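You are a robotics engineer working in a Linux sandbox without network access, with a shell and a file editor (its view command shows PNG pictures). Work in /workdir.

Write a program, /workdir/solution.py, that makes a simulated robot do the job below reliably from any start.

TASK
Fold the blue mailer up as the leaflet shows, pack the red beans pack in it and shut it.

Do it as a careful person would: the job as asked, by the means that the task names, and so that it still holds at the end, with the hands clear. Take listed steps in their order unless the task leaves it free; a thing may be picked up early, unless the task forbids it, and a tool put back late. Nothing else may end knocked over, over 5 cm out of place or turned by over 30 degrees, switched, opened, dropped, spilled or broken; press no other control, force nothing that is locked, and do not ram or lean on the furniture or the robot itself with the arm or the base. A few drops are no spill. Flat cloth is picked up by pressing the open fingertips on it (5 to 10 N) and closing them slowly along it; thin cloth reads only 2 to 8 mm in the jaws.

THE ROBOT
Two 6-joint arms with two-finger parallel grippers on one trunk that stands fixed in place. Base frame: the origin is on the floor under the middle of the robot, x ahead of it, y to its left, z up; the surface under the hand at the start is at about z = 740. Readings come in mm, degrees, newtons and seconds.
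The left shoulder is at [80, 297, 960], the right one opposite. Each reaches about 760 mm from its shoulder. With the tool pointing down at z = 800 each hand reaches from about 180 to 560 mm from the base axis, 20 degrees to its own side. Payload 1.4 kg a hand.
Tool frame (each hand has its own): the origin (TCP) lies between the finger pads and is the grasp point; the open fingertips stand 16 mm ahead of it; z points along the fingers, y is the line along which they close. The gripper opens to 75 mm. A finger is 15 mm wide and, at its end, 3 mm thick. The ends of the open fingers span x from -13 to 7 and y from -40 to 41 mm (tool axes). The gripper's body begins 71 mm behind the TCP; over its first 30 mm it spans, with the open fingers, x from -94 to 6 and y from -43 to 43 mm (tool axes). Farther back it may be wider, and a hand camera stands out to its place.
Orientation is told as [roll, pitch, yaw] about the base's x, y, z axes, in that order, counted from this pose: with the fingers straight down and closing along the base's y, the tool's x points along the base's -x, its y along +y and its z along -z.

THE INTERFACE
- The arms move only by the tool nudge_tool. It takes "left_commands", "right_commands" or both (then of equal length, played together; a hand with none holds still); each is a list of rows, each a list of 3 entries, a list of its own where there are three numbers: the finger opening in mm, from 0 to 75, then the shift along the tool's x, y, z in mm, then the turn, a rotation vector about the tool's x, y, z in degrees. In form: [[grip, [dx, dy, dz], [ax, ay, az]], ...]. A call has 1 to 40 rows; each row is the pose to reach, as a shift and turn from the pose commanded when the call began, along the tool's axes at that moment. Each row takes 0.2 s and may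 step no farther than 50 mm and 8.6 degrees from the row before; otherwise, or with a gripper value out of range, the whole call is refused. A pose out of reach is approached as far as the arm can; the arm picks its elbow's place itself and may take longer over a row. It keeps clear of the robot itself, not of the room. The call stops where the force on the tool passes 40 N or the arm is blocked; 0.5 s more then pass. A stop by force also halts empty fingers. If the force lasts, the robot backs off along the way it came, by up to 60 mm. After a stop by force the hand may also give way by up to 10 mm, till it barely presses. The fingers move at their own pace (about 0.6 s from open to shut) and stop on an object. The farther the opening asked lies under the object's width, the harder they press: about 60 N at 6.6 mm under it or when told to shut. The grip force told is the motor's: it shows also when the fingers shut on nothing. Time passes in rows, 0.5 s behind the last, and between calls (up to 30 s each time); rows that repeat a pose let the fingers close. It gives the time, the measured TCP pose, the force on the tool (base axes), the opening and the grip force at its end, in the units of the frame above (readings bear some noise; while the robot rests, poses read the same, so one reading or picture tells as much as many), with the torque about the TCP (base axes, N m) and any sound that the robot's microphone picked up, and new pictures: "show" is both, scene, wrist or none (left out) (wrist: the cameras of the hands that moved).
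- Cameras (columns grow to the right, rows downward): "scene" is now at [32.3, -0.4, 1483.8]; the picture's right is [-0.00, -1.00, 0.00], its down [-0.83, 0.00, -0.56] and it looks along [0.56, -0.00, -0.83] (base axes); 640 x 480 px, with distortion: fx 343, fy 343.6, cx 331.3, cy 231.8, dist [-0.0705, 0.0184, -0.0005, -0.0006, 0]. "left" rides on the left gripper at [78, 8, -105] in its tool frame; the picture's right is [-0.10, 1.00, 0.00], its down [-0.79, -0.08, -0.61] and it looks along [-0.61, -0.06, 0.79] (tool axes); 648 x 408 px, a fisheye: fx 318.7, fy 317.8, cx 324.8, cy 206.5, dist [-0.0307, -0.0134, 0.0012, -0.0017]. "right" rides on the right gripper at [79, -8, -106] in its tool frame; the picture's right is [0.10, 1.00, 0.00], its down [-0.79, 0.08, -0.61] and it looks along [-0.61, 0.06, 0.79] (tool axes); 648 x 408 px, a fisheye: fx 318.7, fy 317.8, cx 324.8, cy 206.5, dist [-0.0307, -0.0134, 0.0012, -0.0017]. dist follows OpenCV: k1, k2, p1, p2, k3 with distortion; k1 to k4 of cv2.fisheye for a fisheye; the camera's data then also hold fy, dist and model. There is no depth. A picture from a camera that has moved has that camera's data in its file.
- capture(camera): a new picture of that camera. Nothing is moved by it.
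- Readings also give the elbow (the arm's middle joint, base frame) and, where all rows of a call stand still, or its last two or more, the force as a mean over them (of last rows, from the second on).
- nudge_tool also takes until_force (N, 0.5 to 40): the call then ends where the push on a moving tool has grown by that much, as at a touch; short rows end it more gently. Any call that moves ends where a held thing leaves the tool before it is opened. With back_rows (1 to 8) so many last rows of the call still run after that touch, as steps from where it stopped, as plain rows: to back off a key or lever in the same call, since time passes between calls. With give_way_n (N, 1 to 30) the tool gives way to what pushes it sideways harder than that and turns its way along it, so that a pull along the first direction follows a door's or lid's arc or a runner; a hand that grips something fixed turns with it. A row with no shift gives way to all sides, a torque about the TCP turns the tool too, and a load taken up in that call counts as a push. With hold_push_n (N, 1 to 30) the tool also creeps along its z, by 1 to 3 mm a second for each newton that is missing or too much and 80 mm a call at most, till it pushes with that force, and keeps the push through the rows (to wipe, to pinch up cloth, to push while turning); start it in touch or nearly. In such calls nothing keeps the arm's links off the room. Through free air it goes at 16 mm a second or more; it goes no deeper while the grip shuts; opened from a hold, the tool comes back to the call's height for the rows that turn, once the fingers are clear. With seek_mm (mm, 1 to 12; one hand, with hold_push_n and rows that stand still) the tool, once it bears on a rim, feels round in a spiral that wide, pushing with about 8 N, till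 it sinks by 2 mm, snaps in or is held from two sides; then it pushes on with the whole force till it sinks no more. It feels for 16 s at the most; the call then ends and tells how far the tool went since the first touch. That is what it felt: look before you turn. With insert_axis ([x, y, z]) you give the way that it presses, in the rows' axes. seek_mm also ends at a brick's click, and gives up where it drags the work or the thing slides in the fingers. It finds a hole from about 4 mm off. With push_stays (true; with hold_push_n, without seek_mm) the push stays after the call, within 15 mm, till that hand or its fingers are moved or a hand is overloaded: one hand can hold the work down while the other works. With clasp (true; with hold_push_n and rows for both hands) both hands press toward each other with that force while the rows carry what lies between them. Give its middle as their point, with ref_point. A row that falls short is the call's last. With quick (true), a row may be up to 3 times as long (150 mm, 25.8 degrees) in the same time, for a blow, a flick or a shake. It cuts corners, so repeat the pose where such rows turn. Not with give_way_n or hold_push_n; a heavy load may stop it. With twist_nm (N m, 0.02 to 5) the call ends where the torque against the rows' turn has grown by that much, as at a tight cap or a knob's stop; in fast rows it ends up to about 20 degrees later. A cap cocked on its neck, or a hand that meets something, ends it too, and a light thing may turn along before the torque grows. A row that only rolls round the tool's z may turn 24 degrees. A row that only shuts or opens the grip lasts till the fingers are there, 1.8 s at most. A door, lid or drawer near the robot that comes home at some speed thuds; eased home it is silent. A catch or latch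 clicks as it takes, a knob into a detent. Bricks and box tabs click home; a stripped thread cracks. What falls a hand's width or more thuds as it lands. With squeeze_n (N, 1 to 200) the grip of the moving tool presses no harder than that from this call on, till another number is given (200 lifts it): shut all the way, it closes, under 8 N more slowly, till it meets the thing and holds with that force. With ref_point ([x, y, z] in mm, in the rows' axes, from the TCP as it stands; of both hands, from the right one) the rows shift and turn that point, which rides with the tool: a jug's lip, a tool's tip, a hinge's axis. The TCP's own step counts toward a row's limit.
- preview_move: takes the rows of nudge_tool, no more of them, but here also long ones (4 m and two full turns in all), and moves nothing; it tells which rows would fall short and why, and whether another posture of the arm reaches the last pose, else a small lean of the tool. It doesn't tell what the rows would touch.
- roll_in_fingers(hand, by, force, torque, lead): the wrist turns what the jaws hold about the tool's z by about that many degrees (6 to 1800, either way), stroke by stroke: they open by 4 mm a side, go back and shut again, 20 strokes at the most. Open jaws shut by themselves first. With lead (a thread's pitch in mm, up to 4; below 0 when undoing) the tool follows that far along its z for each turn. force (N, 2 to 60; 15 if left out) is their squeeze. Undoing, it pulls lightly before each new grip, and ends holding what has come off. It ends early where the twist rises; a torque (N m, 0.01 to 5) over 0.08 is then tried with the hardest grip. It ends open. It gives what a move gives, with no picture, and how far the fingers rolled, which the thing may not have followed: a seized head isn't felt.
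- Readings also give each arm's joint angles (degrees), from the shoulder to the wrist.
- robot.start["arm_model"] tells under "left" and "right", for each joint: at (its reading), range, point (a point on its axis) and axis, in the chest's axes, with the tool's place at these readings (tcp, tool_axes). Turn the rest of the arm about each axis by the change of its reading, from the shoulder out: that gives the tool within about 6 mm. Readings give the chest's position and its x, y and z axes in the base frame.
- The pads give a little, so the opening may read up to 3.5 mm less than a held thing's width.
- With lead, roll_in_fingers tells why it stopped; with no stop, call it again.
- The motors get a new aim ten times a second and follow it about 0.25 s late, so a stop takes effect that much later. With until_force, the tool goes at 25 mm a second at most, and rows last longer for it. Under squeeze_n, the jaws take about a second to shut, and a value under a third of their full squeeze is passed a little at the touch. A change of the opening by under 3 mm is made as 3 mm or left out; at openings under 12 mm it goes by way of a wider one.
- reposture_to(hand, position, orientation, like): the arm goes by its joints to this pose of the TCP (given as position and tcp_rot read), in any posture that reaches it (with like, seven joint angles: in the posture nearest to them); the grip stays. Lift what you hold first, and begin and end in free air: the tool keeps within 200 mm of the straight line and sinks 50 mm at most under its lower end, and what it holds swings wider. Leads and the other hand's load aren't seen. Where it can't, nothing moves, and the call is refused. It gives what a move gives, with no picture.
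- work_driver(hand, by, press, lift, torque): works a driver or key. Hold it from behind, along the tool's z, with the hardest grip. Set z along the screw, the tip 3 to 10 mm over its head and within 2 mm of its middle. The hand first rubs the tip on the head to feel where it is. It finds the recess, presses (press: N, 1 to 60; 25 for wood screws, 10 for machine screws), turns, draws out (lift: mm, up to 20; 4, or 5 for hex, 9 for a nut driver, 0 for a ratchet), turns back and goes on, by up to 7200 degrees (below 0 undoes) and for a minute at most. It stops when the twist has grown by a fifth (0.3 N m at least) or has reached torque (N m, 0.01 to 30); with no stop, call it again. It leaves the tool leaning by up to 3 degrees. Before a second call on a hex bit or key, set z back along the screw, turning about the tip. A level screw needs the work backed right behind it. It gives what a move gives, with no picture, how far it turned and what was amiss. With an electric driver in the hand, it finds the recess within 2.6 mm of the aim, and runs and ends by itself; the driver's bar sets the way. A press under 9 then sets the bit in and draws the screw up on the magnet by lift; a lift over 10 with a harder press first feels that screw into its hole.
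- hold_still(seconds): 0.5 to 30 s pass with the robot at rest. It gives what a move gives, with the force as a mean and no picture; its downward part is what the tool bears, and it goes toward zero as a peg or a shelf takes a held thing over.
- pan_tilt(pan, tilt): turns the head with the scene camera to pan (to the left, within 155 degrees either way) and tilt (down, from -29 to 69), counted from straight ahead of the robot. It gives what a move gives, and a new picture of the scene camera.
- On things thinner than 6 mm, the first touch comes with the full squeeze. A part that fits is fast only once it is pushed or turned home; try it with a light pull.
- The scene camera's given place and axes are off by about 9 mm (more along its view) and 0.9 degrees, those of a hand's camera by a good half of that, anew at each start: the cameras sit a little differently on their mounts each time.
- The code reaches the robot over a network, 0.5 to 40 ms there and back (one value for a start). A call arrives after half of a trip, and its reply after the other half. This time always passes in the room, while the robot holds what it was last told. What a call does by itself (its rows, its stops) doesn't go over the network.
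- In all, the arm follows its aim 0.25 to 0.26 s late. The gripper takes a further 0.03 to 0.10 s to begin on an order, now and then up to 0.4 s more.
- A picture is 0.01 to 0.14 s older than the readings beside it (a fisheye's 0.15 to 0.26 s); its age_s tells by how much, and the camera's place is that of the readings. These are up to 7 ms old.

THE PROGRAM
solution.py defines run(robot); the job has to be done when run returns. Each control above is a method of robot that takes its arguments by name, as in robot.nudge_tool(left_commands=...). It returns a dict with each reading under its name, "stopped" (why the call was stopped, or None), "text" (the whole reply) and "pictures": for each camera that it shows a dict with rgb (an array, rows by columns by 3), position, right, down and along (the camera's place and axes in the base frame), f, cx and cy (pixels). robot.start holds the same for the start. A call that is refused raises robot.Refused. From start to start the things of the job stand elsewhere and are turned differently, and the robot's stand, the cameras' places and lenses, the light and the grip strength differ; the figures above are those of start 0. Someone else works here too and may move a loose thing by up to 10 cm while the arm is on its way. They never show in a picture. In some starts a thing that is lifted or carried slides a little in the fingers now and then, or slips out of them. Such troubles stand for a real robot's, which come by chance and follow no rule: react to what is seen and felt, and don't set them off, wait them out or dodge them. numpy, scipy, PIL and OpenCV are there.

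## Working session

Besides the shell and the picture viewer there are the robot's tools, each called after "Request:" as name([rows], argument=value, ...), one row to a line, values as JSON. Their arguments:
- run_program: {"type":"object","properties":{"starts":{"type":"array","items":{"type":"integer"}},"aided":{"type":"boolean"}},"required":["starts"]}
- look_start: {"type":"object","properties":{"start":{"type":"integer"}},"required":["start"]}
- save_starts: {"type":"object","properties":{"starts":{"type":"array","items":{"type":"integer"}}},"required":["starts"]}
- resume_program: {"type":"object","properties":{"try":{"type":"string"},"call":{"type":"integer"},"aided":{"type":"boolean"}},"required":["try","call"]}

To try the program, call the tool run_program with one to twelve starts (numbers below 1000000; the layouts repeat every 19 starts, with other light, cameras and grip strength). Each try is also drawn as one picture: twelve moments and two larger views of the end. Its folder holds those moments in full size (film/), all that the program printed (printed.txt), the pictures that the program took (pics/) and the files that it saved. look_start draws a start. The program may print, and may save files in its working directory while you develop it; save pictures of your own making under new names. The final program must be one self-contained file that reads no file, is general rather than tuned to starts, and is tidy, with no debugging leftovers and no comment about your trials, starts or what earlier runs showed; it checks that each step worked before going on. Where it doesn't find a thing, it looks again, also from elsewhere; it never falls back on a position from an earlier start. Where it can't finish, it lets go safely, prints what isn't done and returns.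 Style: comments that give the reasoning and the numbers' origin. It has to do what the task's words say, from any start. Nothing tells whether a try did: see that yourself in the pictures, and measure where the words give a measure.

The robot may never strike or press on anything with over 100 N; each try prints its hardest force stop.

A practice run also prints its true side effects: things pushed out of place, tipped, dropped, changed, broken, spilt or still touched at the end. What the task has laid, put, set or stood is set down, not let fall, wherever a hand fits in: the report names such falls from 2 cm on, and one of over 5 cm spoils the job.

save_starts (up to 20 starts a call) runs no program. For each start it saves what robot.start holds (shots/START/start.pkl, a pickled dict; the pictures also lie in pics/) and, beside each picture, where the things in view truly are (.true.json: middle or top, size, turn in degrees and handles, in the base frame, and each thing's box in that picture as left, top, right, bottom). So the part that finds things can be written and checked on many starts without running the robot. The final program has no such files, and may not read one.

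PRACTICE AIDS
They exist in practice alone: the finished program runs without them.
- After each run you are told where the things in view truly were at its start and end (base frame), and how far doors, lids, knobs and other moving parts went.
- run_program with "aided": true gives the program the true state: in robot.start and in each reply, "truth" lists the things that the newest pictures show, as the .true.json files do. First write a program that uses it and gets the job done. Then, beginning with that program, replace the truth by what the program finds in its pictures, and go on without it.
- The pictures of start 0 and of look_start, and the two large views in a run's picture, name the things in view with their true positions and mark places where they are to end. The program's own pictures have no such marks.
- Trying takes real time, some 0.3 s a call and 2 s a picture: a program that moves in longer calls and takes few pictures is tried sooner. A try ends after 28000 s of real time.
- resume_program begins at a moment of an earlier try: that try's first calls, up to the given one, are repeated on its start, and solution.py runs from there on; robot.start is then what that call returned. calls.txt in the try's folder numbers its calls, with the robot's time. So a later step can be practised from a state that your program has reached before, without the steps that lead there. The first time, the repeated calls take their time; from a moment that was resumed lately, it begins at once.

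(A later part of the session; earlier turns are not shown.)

```bash
cd /workdir/dev && ls -la && wc -l *.py
```

```text
total 15164
drwxr-xr-x 2 agent agent    4096 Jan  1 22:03 .
drwxr-xr-x 8 agent agent    4096 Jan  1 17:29 ..
-rw-r--r-- 1 agent agent    1933 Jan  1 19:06 aid.py
-rw-r--r-- 1 agent agent 2706025 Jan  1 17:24 all0.png
-rw-r--r-- 1 agent agent 3036925 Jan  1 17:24 all1.png
-rw-r--r-- 1 agent agent 5556728 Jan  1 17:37 avg.npy
-rw-r--r-- 1 agent agent    1705 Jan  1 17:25 base0.py
-rw-r--r-- 1 agent agent    2729 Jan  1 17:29 bot.py
-rw-r--r-- 1 agent agent    4994 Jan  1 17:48 bot2.py
-rw-r--r-- 1 agent agent    5110 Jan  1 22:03 bot3.py
-rw-r--r-- 1 agent agent    1741 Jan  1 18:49 box.py
-rw-r--r-- 1 agent agent  255125 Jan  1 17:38 cal18.pkl
-rw-r--r-- 1 agent agent    3712 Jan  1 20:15 capfit.py
-rw-r--r-- 1 agent agent    1087 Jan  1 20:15 caps.pkl
-rw-r--r-- 1 agent agent    1460 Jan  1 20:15 caps.py
-rw-r--r-- 1 agent agent    2857 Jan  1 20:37 dry.py
-rw-r--r-- 1 agent agent    1433 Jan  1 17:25 e1.py
-rw-r--r-- 1 agent agent    1515 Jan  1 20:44 e10.py
-rw-r--r-- 1 agent agent    1411 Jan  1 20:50 e11.py
-rw-r--r-- 1 agent agent      44 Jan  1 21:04 e12.py
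-rw-r--r-- 1 agent agent    2110 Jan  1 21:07 e13.py
-rw-r--r-- 1 agent agent    1937 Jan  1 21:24 e14.py
-rw-r--r-- 1 agent agent     851 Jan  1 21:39 e15.py
-rw-r--r-- 1 agent agent    2885 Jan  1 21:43 e16.py
-rw-r--r-- 1 agent agent    2602 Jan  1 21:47 e17.py
-rw-r--r-- 1 agent agent    1983 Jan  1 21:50 e18.py
-rw-r--r-- 1 agent agent    1185 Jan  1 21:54 e19.py
-rw-r--r-- 1 agent agent    1747 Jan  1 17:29 e2.py
-rw-r--r-- 1 agent agent     993 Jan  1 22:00 e20.py
-rw-r--r-- 1 agent agent    1338 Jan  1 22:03 e21.py
-rw-r--r-- 1 agent agent    2770 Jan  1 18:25 e3.py
-rw-r--r-- 1 agent agent     575 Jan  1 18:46 e4.py
-rw-r--r-- 1 agent agent     419 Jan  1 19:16 e5.py
-rw-r--r-- 1 agent agent    1956 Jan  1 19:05 e6.py
-rw-r--r-- 1 agent agent     166 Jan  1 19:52 e7.py
-rw-r--r-- 1 agent agent     593 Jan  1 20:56 e8.py
-rw-r--r-- 1 agent agent    2780 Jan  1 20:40 e9.py
-rw-r--r-- 1 agent agent  131407 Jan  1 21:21 g.pkl
-rw-r--r-- 1 agent agent    5245 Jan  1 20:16 geo.py
-rw-r--r-- 1 agent agent    1172 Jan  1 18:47 handpic.py
-rw-r--r-- 1 agent agent    4624 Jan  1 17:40 kin.py
-rw-r--r-- 1 agent agent     711 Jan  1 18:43 lay.py
-rw-r--r-- 1 agent agent  775361 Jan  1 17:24 leaf.png
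-rw-r--r-- 1 agent agent    1325 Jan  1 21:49 lg.py
-rw-r--r-- 1 agent agent     787 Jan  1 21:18 mk.py
-rwxr-xr-x 1 agent agent      99 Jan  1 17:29 mk.sh
-rw-r--r-- 1 agent agent    5712 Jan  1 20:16 ops.py
-rw-r--r-- 1 agent agent    4018 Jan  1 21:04 ops2.py
-rw-r--r-- 1 agent agent    5256 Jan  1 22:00 ops3.py
-rw-r--r-- 1 agent agent    1172 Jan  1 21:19 opt.py
-rw-r--r-- 1 agent agent     824 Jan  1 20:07 over.py
-rwxr-xr-x 1 agent agent      69 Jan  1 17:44 p.sh
-rw-r--r-- 1 agent agent    1508 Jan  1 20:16 plan.py
-rw-r--r-- 1 agent agent     801 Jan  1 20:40 poses.py
-rw-r--r-- 1 agent agent     622 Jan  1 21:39 t.py
-rw-r--r-- 1 agent agent     977 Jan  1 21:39 touch.py
-rw-r--r-- 1 agent agent    1075 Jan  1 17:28 util.py
-rw-r--r-- 1 agent agent 2801981 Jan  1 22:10 v.png
-rw-r--r-- 1 agent agent    3805 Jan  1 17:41 vis.py
   31 aid.py
   26 base0.py
   49 bot.py
   78 bot2.py
   77 bot3.py
   25 box.py
   49 capfit.py
   21 caps.py
   45 dry.py
   24 e1.py
   16 e10.py
   13 e11.py
    2 e12.py
   20 e13.py
   23 e14.py
   12 e15.py
   27 e16.py
   26 e17.py
   20 e18.py
   12 e19.py
   26 e2.py
   12 e20.py
   12 e21.py
   35 e3.py
   14 e4.py
   11 e5.py
   26 e6.py
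    5 e7.py
    7 e8.py
   32 e9.py
   76 geo.py
   19 handpic.py
   77 kin.py
   18 lay.py
   16 lg.py
    9 mk.py
   72 ops.py
   45 ops2.py
   52 ops3.py
   19 opt.py
   11 over.py
   20 plan.py
   14 poses.py
    5 t.py
   14 touch.py
   17 util.py
   50 vis.py
 1310 total
```

```bash
cd /workdir/dev && cat kin.py box.py poses.py
```

```text
import numpy as np, cv2
from scipy.spatial.transform import Rotation as Rot
np.set_printoptions(suppress=True, precision=1, linewidth=200)
R0 = np.diag([-1., 1., -1.])
def rpy(r, p, y): return Rot.from_euler('xyz', [r, p, y], degrees=True).as_matrix() @ R0
def torpy(R): return Rot.from_matrix(R @ R0).as_euler('xyz', degrees=True)
def rx(a): c, s = np.cos(np.radians(a)), np.sin(np.radians(a)); return np.array([[1, 0, 0], [0, c, -s], [0, s, c]])
def ry(a): c, s = np.cos(np.radians(a)), np.sin(np.radians(a)); return np.array([[c, 0, s], [0, 1, 0], [-s, 0, c]])
def rz(a): c, s = np.cos(np.radians(a)), np.sin(np.radians(a)); return np.array([[c, -s, 0], [s, c, 0], [0, 0, 1]])
def T(R=np.eye(3), p=(0, 0, 0)):
    M = np.eye(4); M[:3, :3] = R; M[:3, 3] = p; return M
def inv(M): return T(M[:3, :3].T, -M[:3, :3].T @ M[:3, 3])
def app(M, P): return np.asarray(P, float) @ M[:3, :3].T + M[:3, 3]
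def exp6(v): return T(Rot.from_rotvec(v[3:], degrees=True).as_matrix(), v[:3])
def log6(M): return np.r_[M[:3, 3], Rot.from_matrix(M[:3, :3]).as_rotvec(degrees=True)]
SIDE = {'left': 1., 'right': -1.}
LO = np.array([-148, -88, 2, -88, 2, -118.]); HI = np.array([173, 118, 175, 88, 178, 118.])
G = dict(z=960., r=20., a=264., b=245., c=60., d=73.9, e=166.4, f=44.)
def links(h, q, G=G):
    s = SIDE[h]
    A = T(rz(-s * q[0]), (60, 300 * s, G['z']))
    B = A @ T(ry(q[1]), (G['r'], 0, 0))
    C = B @ T(ry(q[2]), (0, 0, G['a']))
    D = C @ T(ry(q[3]), (-G['c'], 0, G['b']))
    E = D @ T(rx(-s * (q[4] - 90)), (0, 0, G['d']))
    F = E @ T(rz(-s * q[5]))
    return [A, B, C, D, E, F, F @ T(p=(G['f'], 0, G['e']))]
def fk(h, q): return links(h, q)[-1]
def ik(h, M):
    s = SIDE[h]
    W = app(M, (-G['f'], 0, -G['e'])) - (60, 300 * s, G['z'])
    yaw = np.degrees(np.arctan2(W[1], W[0])); Ra = rz(-yaw)
    W = Ra @ W; z = Ra @ M[:3, 2]
    q5 = 90 + s * np.degrees(np.arcsin(np.clip(z[1], -1, 1)))
    tot = np.degrees(np.arctan2(z[0], z[2])) % 360
    u = W[0] - G['r'] - G['d'] * np.sin(np.radians(tot)); v = W[2] - G['d'] * np.cos(np.radians(tot))
    L2 = np.hypot(G['b'], G['c']); c = (u * u + v * v - G['a'] ** 2 - L2 ** 2) / (2 * G['a'] * L2)
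    if abs(c) > 1: return np.full(6, np.nan)
    el = np.arccos(c)
    q2 = np.degrees(np.arctan2(u, v) - np.arctan2(L2 * np.sin(el), G['a'] + L2 * np.cos(el)))
    q3 = np.degrees(el + np.arctan2(G['c'], G['b']))
    Rr = (ry(tot) @ rx(-s * (q5 - 90))).T @ Ra @ M[:3, :3]
    return np.array([-s * yaw, q2, q3, tot - q2 - q3, q5, -s * np.degrees(np.arctan2(Rr[1, 0], Rr[0, 0]))])
def margin(h, M):
    q = ik(h, M)
    return -99. if np.isnan(q[0]) else float(min((q - LO).min(), (HI - q).min()))
def joints(r, h): return np.array(r[h + '_joint angles'], float)[[0, 1, 3, 4, 5, 6]]
def pose(r, h): return T(rpy(*r[h + '_tcp_rot']), r[h + '_position'])
def campose(c):
    U, _, V = np.linalg.svd(np.c_[c['right'], c['down'], c['along']]); return T(U @ V, c['position'])
def project(c, C, P):
    X = app(inv(C), P); k = c['dist']
    if c['model'] == 'fisheye':
        r = np.hypot(X[..., 0], X[..., 1]) + 1e-9; t = np.arctan2(r, X[..., 2]); t2 = np.minimum(t * t, 2.2)
        m = t * (1 + t2 * (k[0] + t2 * (k[1] + t2 * (k[2] + t2 * k[3])))) / r
        x, y = X[..., 0] * m, X[..., 1] * m
    else:
        zz = np.maximum(X[..., 2], 1.); a, b = X[..., 0] / zz, X[..., 1] / zz; r2 = np.minimum(a * a + b * b, 3.)
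        m = 1 + r2 * (k[0] + r2 * (k[1] + r2 * k[4]))
        x = a * m + 2 * k[2] * a * b + k[3] * (r2 + 2 * a * a); y = b * m + k[2] * (r2 + 2 * b * b) + 2 * k[3] * a * b
    return np.stack([c['cx'] + c['f'] * x, c['cy'] + c['fy'] * y], -1)
def rays(c, uv):
    uv = np.asarray(uv, float).reshape(-1, 2); x = (uv[:, 0] - c['cx']) / c['f']; y = (uv[:, 1] - c['cy']) / c['fy']; k = c['dist']
    if c['model'] == 'fisheye':
        d = np.hypot(x, y) + 1e-9; t = d.copy()
        for _ in range(8): t2 = t * t; t = d / (1 + t2 * (k[0] + t2 * (k[1] + t2 * (k[2] + t2 * k[3]))))
        return np.c_[np.sin(t) * x / d, np.sin(t) * y / d, np.cos(t)]
    u = cv2.undistortPoints(np.c_[x, y].reshape(-1, 1, 2), np.eye(3), np.array(k, float)).reshape(-1, 2)
    v = np.c_[u, np.ones(len(u))]; return v / np.linalg.norm(v, axis=1, keepdims=True)
def onplane(c, C, uv, z):
    d = rays(c, uv) @ C[:3, :3].T; return C[:3, 3] + d * ((z - C[2, 3]) / d[:, 2])[:, None]
AXIS = [2, 1, 1, 1, 0, 2]
def jac(h, q, point=(0, 0, 0)):
    L = links(h, q); s = SIDE[h]; p = app(L[-1], point); J = np.zeros((6, 6))
    for i, sg in enumerate([-s, 1, 1, 1, -s, -s]):
        a = L[i][:3, AXIS[i]] * sg; J[:3, i] = np.cross(a, p - L[i][:3, 3]) / 1000; J[3:, i] = a
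    return J
MID = 1.4
def whole(half): return half + [(x, -y) for x, y in half[::-1]]
EAR = [(57.5, 94.8), (114.2, 94.8), (114.2, 97.5), (112.9, 119.7), (98.7, 144.4), (61.3, 144.4)]
PANELS = {
    'floor': (None, None, whole([(-54.1, 98.2), (54.1, 98.2)])),
    'front': ('floor', ('-x', -54.1), whole([(-54.1, 94.8), (-116.7, 94.8), (-116.7, 11), (-113, 9.5), (-108, 5), (-106.7, .1)])),
    'back': ('floor', ('+x', 54.1), whole([(54.1, 94.8), (116.9, 94.8)])),
    'lid': ('back', ('+x', 116.9), whole([(116.9, 86.8), (221, 86.8)])),
    'tuck': ('lid', ('+x', 221), whole([(221, 82), (258, 81.8), (267.5, 78.7), (274.2, 71.7), (277.5, 62)]))}
for s, t in ((1, 'L'), (-1, 'R')):
    for name, parent, y, outline in (
            ('fear', 'front', 94.8, [(-x, y) for x, y in EAR]), ('bear', 'back', 94.8, EAR),
            ('wing', 'lid', 86.8, [(119.5, 86.8), (123.7, 101.8), (130.9, 113.2), (141.7, 124.5), (163.5, 140.2), (195.5, 140.3), (214.6, 86.8)]),
            ('outer', 'floor', 98.2, [(-55, 98.2), (-55, 161.2), (55, 161.2), (55, 98.2)]),
            ('top', 'outer' + t, 161.2, [(-52, 161.2), (-51, 168.1), (51, 168.1), (52, 161.2)]),
            ('inner', 'top' + t, 168.1, [(-51, 168.1), (-47.9, 228.5), (47.9, 228.5), (51, 168.1)])):
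        PANELS[name + t] = (parent, ('+y' if s > 0 else '-y', s * y), [(a, s * b) for a, b in outline])
def frames(fold):
    out = {}
    for name, (parent, hinge, _) in PANELS.items():
        if parent is None: out[name] = np.eye(4); continue
        way, where = hinge; a = fold.get(name, 0.) * (1 if way[0] == '+' else -1)
        R, p = (ry(-a), np.array([where, 0, MID])) if way[1] == 'x' else (rx(a), np.array([0, where, MID]))
        out[name] = out[parent] @ T(R, p - R @ p)
    return out
MIRROR = np.diag([1., -1, 1, 1])
def cs(a): return np.cos(np.radians(a)), np.sin(np.radians(a))
def hand(p, turn=0, lean=(0, 0), pad=0):
    R = Rot.from_rotvec((-lean[1], lean[0], 0), degrees=True).as_matrix() @ rz(-turn) @ R0
    return T(R, p) @ T(p=(0, -pad, 0))
def world(h, F, M): return F @ (M if h == 'left' else MIRROR @ M @ MIRROR)
def front_at(a, r, y, out=0.):
    c, s = cs(a); return np.array([-54.1 - r * c - out * s, y, MID + r * s - out * c])
def back_at(a, r, y, out=0.): return front_at(a, r, y, out) * (-1, 1, 1)
def wall(sx, a): return frames({'front': a, 'back': a})['back' if sx > 0 else 'front']
def flap_at(x, y0, r, a, z0=.5):
    c, s = cs(a); return np.array([x, y0 + r * c, z0 + r * s])
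def flap_force(a, P, Q):
    c, s = cs(a); return (0, -P * c - Q * s, Q * c - P * s)
```

```bash
cd /workdir/dev && cat bot3.py aid.py ops.py
```

```text
import time, pickle, re
HANDS = ('left', 'right')
OTHER = {'left': 'right', 'right': 'left'}
TIP = np.array([0.5, 0, 16.])
LAG = np.array([.22, .7, .6, .42, .42, .38])
KP = np.array([80, 80, 80, 10, 10, 10.])
class Trouble(Exception): pass
def between(A, B, t):
    return T(A[:3, :3] @ Rot.from_rotvec(t * Rot.from_matrix(A[:3, :3].T @ B[:3, :3]).as_rotvec()).as_matrix(), A[:3, 3] + t * (B[:3, 3] - A[:3, 3]))
def gap(A, B):
    v = log6(inv(A) @ B); return np.linalg.norm(v[:3]), np.linalg.norm(v[3:])
class Arm:
    def __init__(s, h, r):
        s.h = h; s.cmd = pose(r, h); s.off = np.zeros(6); s.grip = float(r[h + '_opening']); s.way = np.zeros(6); s.trim = np.zeros(6); s.dz = 0.
        s.goal = s.tip(r); s.force = np.zeros(3)
    def tip(s, r): return T(p=(0, 0, s.dz)) @ fk(s.h, ik(s.h, pose(r, s.h)) + s.off) @ T(p=TIP)
    def joints(s, M): return ik(s.h, T(p=(0, 0, -s.dz)) @ M @ T(p=-TIP))
    def command(s, M, force):
        q = s.joints(M); way = np.clip(s.way + (q - s.joints(s.goal)) / .15, -1, 1)
        c = q - s.off + LAG * way + s.trim + np.degrees(jac(s.h, q, TIP)[:3].T @ force / KP)
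        if np.isnan(c).any() or min((c - LO).min(), (HI - c).min()) < .5: raise Trouble('out of reach %s %s %s' % (s.h, M[:3, 3], c))
        s.way, s.goal, s.force = way, M, force
        return fk(s.h, c)
class Bot:
    def __init__(s, robot):
        s.r = robot; s.last = robot.start; s.log = []; s.n = 0; s.F = np.eye(4); s.fold = {}; s.tag = 'start'
        s.arm = {h: Arm(h, s.last) for h in HANDS}
    def call(s, name, **kw):
        r = getattr(s.r, name)(**kw); s.n += 1; s.last = {**s.last, 'stopped': None, 'pictures': {}, **r}
        for l in r['text'].split('\n'):
            if 'short' in l or 'sound' in l: print(s.n, s.tag, l)
        return s.last
    def note(s):
        d = {k: v for k, v in s.last.items() if k != 'text'}
        d.update(arm={h: dict(vars(a)) for h, a in s.arm.items()}, tag=s.tag, n=s.n, F=s.F.copy(), fold=dict(s.fold)); s.log.append(d)
    def save(s): pickle.dump(s.log, open('log.pkl', 'wb'))
    def cap(s, cam): r = s.call('capture', camera=cam); s.note(); return r['pictures'][cam]
    def wait(s, t): s.call('hold_still', seconds=t); s.note()
    def at(s, h, p, turn=0, lean=(0, 0), grip=0, pad=0, force=(0, 0, 0), on=np.eye(4)):
        return world(h, s.F, on @ hand(p, turn, lean, pad * grip / 2)), grip, s.F[:3, :3] @ (on[:3, :3] @ np.array(force, float) * (1, SIDE[h], 1))
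    def trace(s, h, M, grip, cmd): pass
    def move(s, ways, step=35, turn=7, rest=0, show=None, **kw):
        m = max(len(w) for w in ways.values())
        ways = {h: [(s.arm[h].goal, s.arm[h].grip, s.arm[h].force)] + list(w) + [w[-1]] * (m - len(w)) for h, w in ways.items()}
        rows = {h: [(s.arm[h].cmd, s.arm[h].grip)] for h in ways}
        for i in range(m):
            n = max(int(np.ceil(max(*np.divide(gap(w[i][0], w[i + 1][0]), (step, turn)), np.linalg.norm(w[i + 1][2] - w[i][2]) / 4, .1))) for w in ways.values())
            for k in range(1, n + 1):
                new = {}
                for h, w in ways.items():
                    (A, ga, fa), (B, gb, fb) = w[i], w[i + 1]; M = between(A, B, k / n); g = ga + (gb - ga) * k / n
                    new[h] = s.arm[h].command(M, fa + (fb - fa) * k / n), g; s.arm[h].grip = gb; s.trace(h, M, g, new[h][0])
                parts = max(int(np.ceil(max(*np.divide(gap(rows[h][-1][0], new[h][0]), (49, 8.4)), .1))) for h in ways)
                for h in ways:
                    A = rows[h][-1][0]; rows[h] += [(between(A, new[h][0], j / parts), new[h][1]) for j in range(1, parts + 1)]
        rows = {h: r[1:] + r[-1:] * rest for h, r in rows.items()}
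        while any(rows.values()):
            parts = max(int(np.ceil(max(*np.divide(gap(s.arm[h].cmd, r[0][0]), (49, 8.4)), .1))) for h, r in rows.items())
            rows = {h: [(between(s.arm[h].cmd, r[0][0], j / parts), r[0][1]) for j in range(1, parts)] + r for h, r in rows.items()}
            args = {h + '_commands': [[float(g), v[:3].tolist(), v[3:].tolist()] for v, g in ((log6(inv(s.arm[h].cmd) @ M), g) for M, g in r[:40])] for h, r in rows.items()}
            done = min(40, len(next(iter(rows.values()))))
            if show and done < 40: args['show'] = show
            r = s.call('nudge_tool', **args, **kw); why = r['stopped']
            for h in rows: s.arm[h].cmd = rows[h][done - 1][0]
            lost = why and 'left the tool' in why
            if lost:
                print(s.n, s.tag, why[:60]); done = max(int(re.search(r'row (\d+)', why)[1]) - 1, 0); count = len(next(iter(rows.values())))
                rows = {h: rows.get(h, [(a.cmd, a.grip)] * count) for h, a in s.arm.items()}
            if why:
                for h, a in s.arm.items():
                    a.cmd = pose(r, h)
                    if not lost: a.goal = a.tip(r); a.force = np.zeros(3)
            s.note()
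            if why and not lost: raise Trouble('%s: %s' % (s.tag, why))
            if 'short by' in r['text']: raise Trouble('%s: short' % s.tag)
            rows = {h: r[done:] for h, r in rows.items()}
        return r
def things(r): return {t['name'].replace('blue mailer ', ''): t for t in r.get('truth', [])}
def true_frame(r):
    m = things(r)['blue mailer']; return T(rz(m['yaw'] + 90), (m['centre'][0], m['centre'][1], 740))
SEEN = {}
def angles(r):
    t = things(r); m = t.get('blue mailer'); out = ''
    if m and SEEN.get('M') != (m['centre'], m['yaw'], m['tilt']): SEEN['M'] = (m['centre'], m['yaw'], m['tilt']); out = 'M(%d %d %d)%d t%d ' % (*m['centre'], m['yaw'] + 90, m['tilt'])
    for k, v in sorted(t.items()):
        if 'now' in v and abs(v['now'] - SEEN.get(k, 0)) > .9: SEEN[k] = v['now']; out += '%s=%d ' % (''.join(w[0] for w in k.split()), round(v['now']))
    return out
def tell(b, tag, *hs):
    f = lambda v: '(%s)' % ' '.join('%.0f' % x for x in v)
    print(b.n, tag, ' '.join('%s%s e%s F%s' % (h[0], f((inv(b.F) @ b.arm[h].tip(b.last))[:3, 3] * (1, SIDE[h], 1)), f(b.F[:3, :3].T @ (b.arm[h].tip(b.last) - b.arm[h].goal)[:3, 3] * (1, SIDE[h], 1)), f(b.F[:3, :3].T @ b.last[h + '_ft_force'] * (1, SIDE[h], 1))) for h in hs), '|', angles(b.last))
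def locate(b): b.F = true_frame(b.last) @ exp6(np.array([3, -.6, 0, 0, 0, -.3]))
def begin(robot):
    b = Bot(robot)
    if RESUME:
        for h in HANDS: vars(b.arm[h]).update({k: np.array(v) if isinstance(v, list) else v for k, v in RESUME['arm'][h].items()})
        b.n = RESUME['n']; b.F = np.array(RESUME['F']); b.fold = RESUME['fold']
    else:
        b.arm['left'].off = np.array([0.17, -0.25, 0.83, -1.62, 0.74, -0.67]); b.arm['right'].off = np.array([-1.12, 0.25, 0.61, -0.53, -2.08, -1.6])
        b.arm['left'].dz = 1.6; b.arm['right'].dz = 2.7
        for a in b.arm.values(): a.goal = a.tip(b.last)
        locate(b)
    return b
def run(robot):
    b = begin(robot); t0 = time.time()
    try: work(b)
    except Trouble as e:
        print('TROUBLE', e); b.cap('scene'); tell(b, 'end', *HANDS)
    finally: b.save(); print('real %.0f' % (time.time() - t0))
def lerp(a, xs, ys): return float(np.interp(a, xs, ys))
def lift_off(b, h, dz=70, grip=None):
    a = b.arm[h]; g = a.grip if grip is None else grip
    return [(a.goal, a.grip, np.zeros(3)), (T(p=(0, 0, dz)) @ a.goal, g, np.zeros(3))]
def press(b, h, p, turn, lean, grip, newton, pad=0, above=40):
    p = np.array(p, float)
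    return [b.at(h, p + (0, 0, above), turn, lean, grip, pad), b.at(h, p + (0, 0, 6), turn, lean, grip, pad), b.at(h, p, turn, lean, grip, pad, (0, 0, -2)), b.at(h, p, turn, lean, grip, pad, (0, 0, -newton))]
def home(b, h): return [b.at(h, (-40, 220, 160), 45, (-15, 15), b.arm[h].grip)]
def raise_front(b, w='left'):
    h = OTHER[w]; b.tag = 'front0'
    at = lambda p, lx=-8, f=(0, 0, 0), lo=0: b.at(w, p, 90, (lx, lo), 36, -1, f)
    hold = lambda f: b.at(h, (32, 20, 5), 60, (10, 37), force=f)
    b.move({w: [at((-105, 80, 110)), at((-121, 30, 50))]})
    b.move({h: press(b, h, (32, 20, 5), 60, (10, 37), 0, 27, above=60), w: [at((-122, 25, 30)), at((-122, 25, 8)), at((-121, 25, .5), f=(0, 0, -1))]})
    b.tag = 'front1'; tell(b, 'down', w, h)
    def arc(a):
        Q = 5.5 * min(a / 15, 1); P = lerp(a, (0, 20), (4.5, 9.5)); c, s = cs(a)
        return at(front_at(a, 62, 25) - (0, 0, 1), -8, (P * c + Q * s, 0, Q * c - P * s))
    b.move({w: [at((-116, 25, .5), f=(1, 0, -3)), at((-116, 25, .5), f=(4.5, 0, -3))], h: [hold((-1.5, 0, -29))]}, step=6)
    b.move({w: [at((-116, 25, .5), f=(4.5, 0, -d)) for d in (2, 1)] + [arc(a) for a in (1, 3, 6, 10, 14, 18, 21)]}, rest=3, show='wrist'); tell(b, 'arc', w, h)
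    b.move({w: [at((-112, 25, 28), f=(2, 0, 0)), at((-120, 25, 28)), at((-122, 25, 15)), at((-122, 25, 2))]}, show='wrist'); tell(b, 'again', w)
    b.tag = 'front2'
    def arc(a, k=1):
        c, s = cs(a); H = lerp(a, (10, 15, 30, 60), (4, 9, 10, 7)); V = lerp(a, (10, 18, 30, 50), (0, 3, 1.5, 0))
        return at(front_at(a, 62.6, 25) - (0, 0, lerp(a, (10, 60), (9, 13))), -8, (k * H, 0, k * V), lerp(a, (20, 60), (0, 15)))
    for A in (range(10, 31, 5), range(36, 61, 6)):
        b.move({w: [arc(a) for a in A]}, show='wrist'); tell(b, 'arc', w, h)
    b.move({w: [arc(50, .5), arc(38, .2), arc(28, 0), at((-120, 25, 25)), at((-115, 25, 50)), at((-105, 25, 80))]}, show='wrist'); tell(b, 'free', w)
    b.fold['front'] = 27
    b.move({h: lift_off(b, h) + home(b, h)})
def back_pusher(b, w, a, newton=1.3):
    r = lerp(a, (100, 150), (190, 110)); c, s = cs(a); f = newton * 190 / r
    return b.at(w, back_at(a, r, 62, lerp(a, (40, 90, 130), (16, 10, 3))), 0, (lerp(a, (60, 120), (-25, 5)), lerp(a, (80, 130), (62, 45))), force=(-f * s, 0, f * c))
def raise_back(b, w='right'):
    h = OTHER[w]; b.tag = 'tip'
    at = lambda a, f, up=0: b.at(h, front_at(a, 42, 10, -3) + (0, 0, up), 90, (0, 15), force=(0, 0, -f))
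    b.move({h: [at(25, 0, 50), at(25, 0, 10)]})
    b.move({h: [at(25, 1), at(12, 2), at(0, 3), at(0, 7)]}, step=8, show='both'); tell(b, 'tipped', h)
    b.tag = 'under'; b.fold['back'] = 22
    p = np.array([238, 60, 25])
    b.move({w: [b.at(w, p + (-20, 130, 80), 0, (-25, 50)), b.at(w, p + (0, 60, 0), 0, (-25, 62)), b.at(w, p, 0, (-25, 62)), b.at(w, p + (0, 0, 20), 0, (-25, 62))]}, show='both'); tell(b, 'under', w)
    b.tag = 'untip'
    b.move({h: [at(0, 1), at(12, 0), at(25, 0), at(25, 0, 15)]}, step=8); b.move({h: [at(25, 0, 70)]}, show='scene'); tell(b, 'rests', h)
def overfold(b, w='right'):
    h = OTHER[w]; b.tag = 'side'
    b.move({h: [b.at(h, (-10, 200, 90), 90, (0, 30), 75)] + press(b, h, (0, 208, 5), 90, (0, 30), 75, 24)})
    b.tag = 'over'; b.fold['back'] = 0
    for A in (range(20, 51, 10), range(60, 96, 10), range(105, 136, 10), range(143, 168, 8)):
        b.move({w: [back_pusher(b, w, a) for a in A]}, show='scene'); tell(b, 'over', w)
    b.wait(7); b.cap('scene'); tell(b, 'held', w)
    b.move({w: [back_pusher(b, w, a, 0) for a in range(155, 79, -10)] + [b.at(w, (90, 170, 190), 0, (-10, 50))]}, show='scene'); tell(b, 'free', w)
    b.fold['back'] = 97; b.tag = 'to front'
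    def fp(a, f=4.):
        c, s = cs(a); p = front_at(a, 62.6, -40, 1) - (0, 0, 14) if a < 75 else front_at(a, 49, -40, 2)
        return b.at(w, p, 90, (lerp(a, (40, 90, 170), (0, -12, -15)), 10), lerp(a, (90, 120), (30, 0)), -1, (f * s, 0, f * c))
    b.move({w: [b.at(w, (-40, 190, 170), 45, (-10, 25)), b.at(w, (-105, 20, 110), 90, (-5, 10), 30, -1), b.at(w, (-118, -40, 65), 90, (0, 10), 30, -1), b.at(w, (-116, -40, 22), 90, (0, 10), 30, -1)]})
    b.tag = 'fover'
    for A in (range(40, 91, 10), range(100, 141, 10), range(150, 171, 10)):
        b.move({w: [fp(a, lerp(a, (40, 90), (0, 4))) for a in A]}, show='scene'); tell(b, 'fover', w)
    b.wait(7); b.cap('scene'); tell(b, 'held', w)
    b.move({w: [fp(a, 0) for a in range(155, 79, -15)] + [b.at(w, (-75, -40, 90), 90, (-10, 10))]}); b.fold['front'] = 97; b.tag = 'away'
    b.move({w: [b.at(w, (-80, 100, 130), 90, (-10, 15))] + home(b, w), h: lift_off(b, h) + home(b, h)}, show='scene'); tell(b, 'free', w)
def slide(b, F1, spots, newton=6.):
    b.tag = 'slide'; F0 = b.F
    b.move({h: press(b, h, (*p, 3), turn, lean, 0, newton, above=50) for h, (p, turn, lean) in spots.items()}); tell(b, 'pressed', *spots)
    ways = {}
    for h in spots:
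        A = b.arm[h].goal; B = T(p=(F1 @ inv(F0) @ A)[:3, 3] - A[:3, 3]) @ A; d = (B - A)[:3, 3]; d = d / max(np.linalg.norm(d), 8)
        f = newton * (.55 * d - (0, 0, 1))
        ways[h] = [(A, 0, f), (B, 0, f), (B, 0, f)]
    b.F = F1; b.move(ways, step=12, show='scene'); tell(b, 'slid', *spots)
    b.move({h: [(w[-1][0], 0, w[-1][2] * k) for k in (.75, .5, .25, 0)] + [(T(p=(0, 0, z)) @ w[-1][0], 0, np.zeros(3)) for z in (4, 60)] for h, w in ways.items()}, show='scene'); tell(b, 'lifted', *spots)
```

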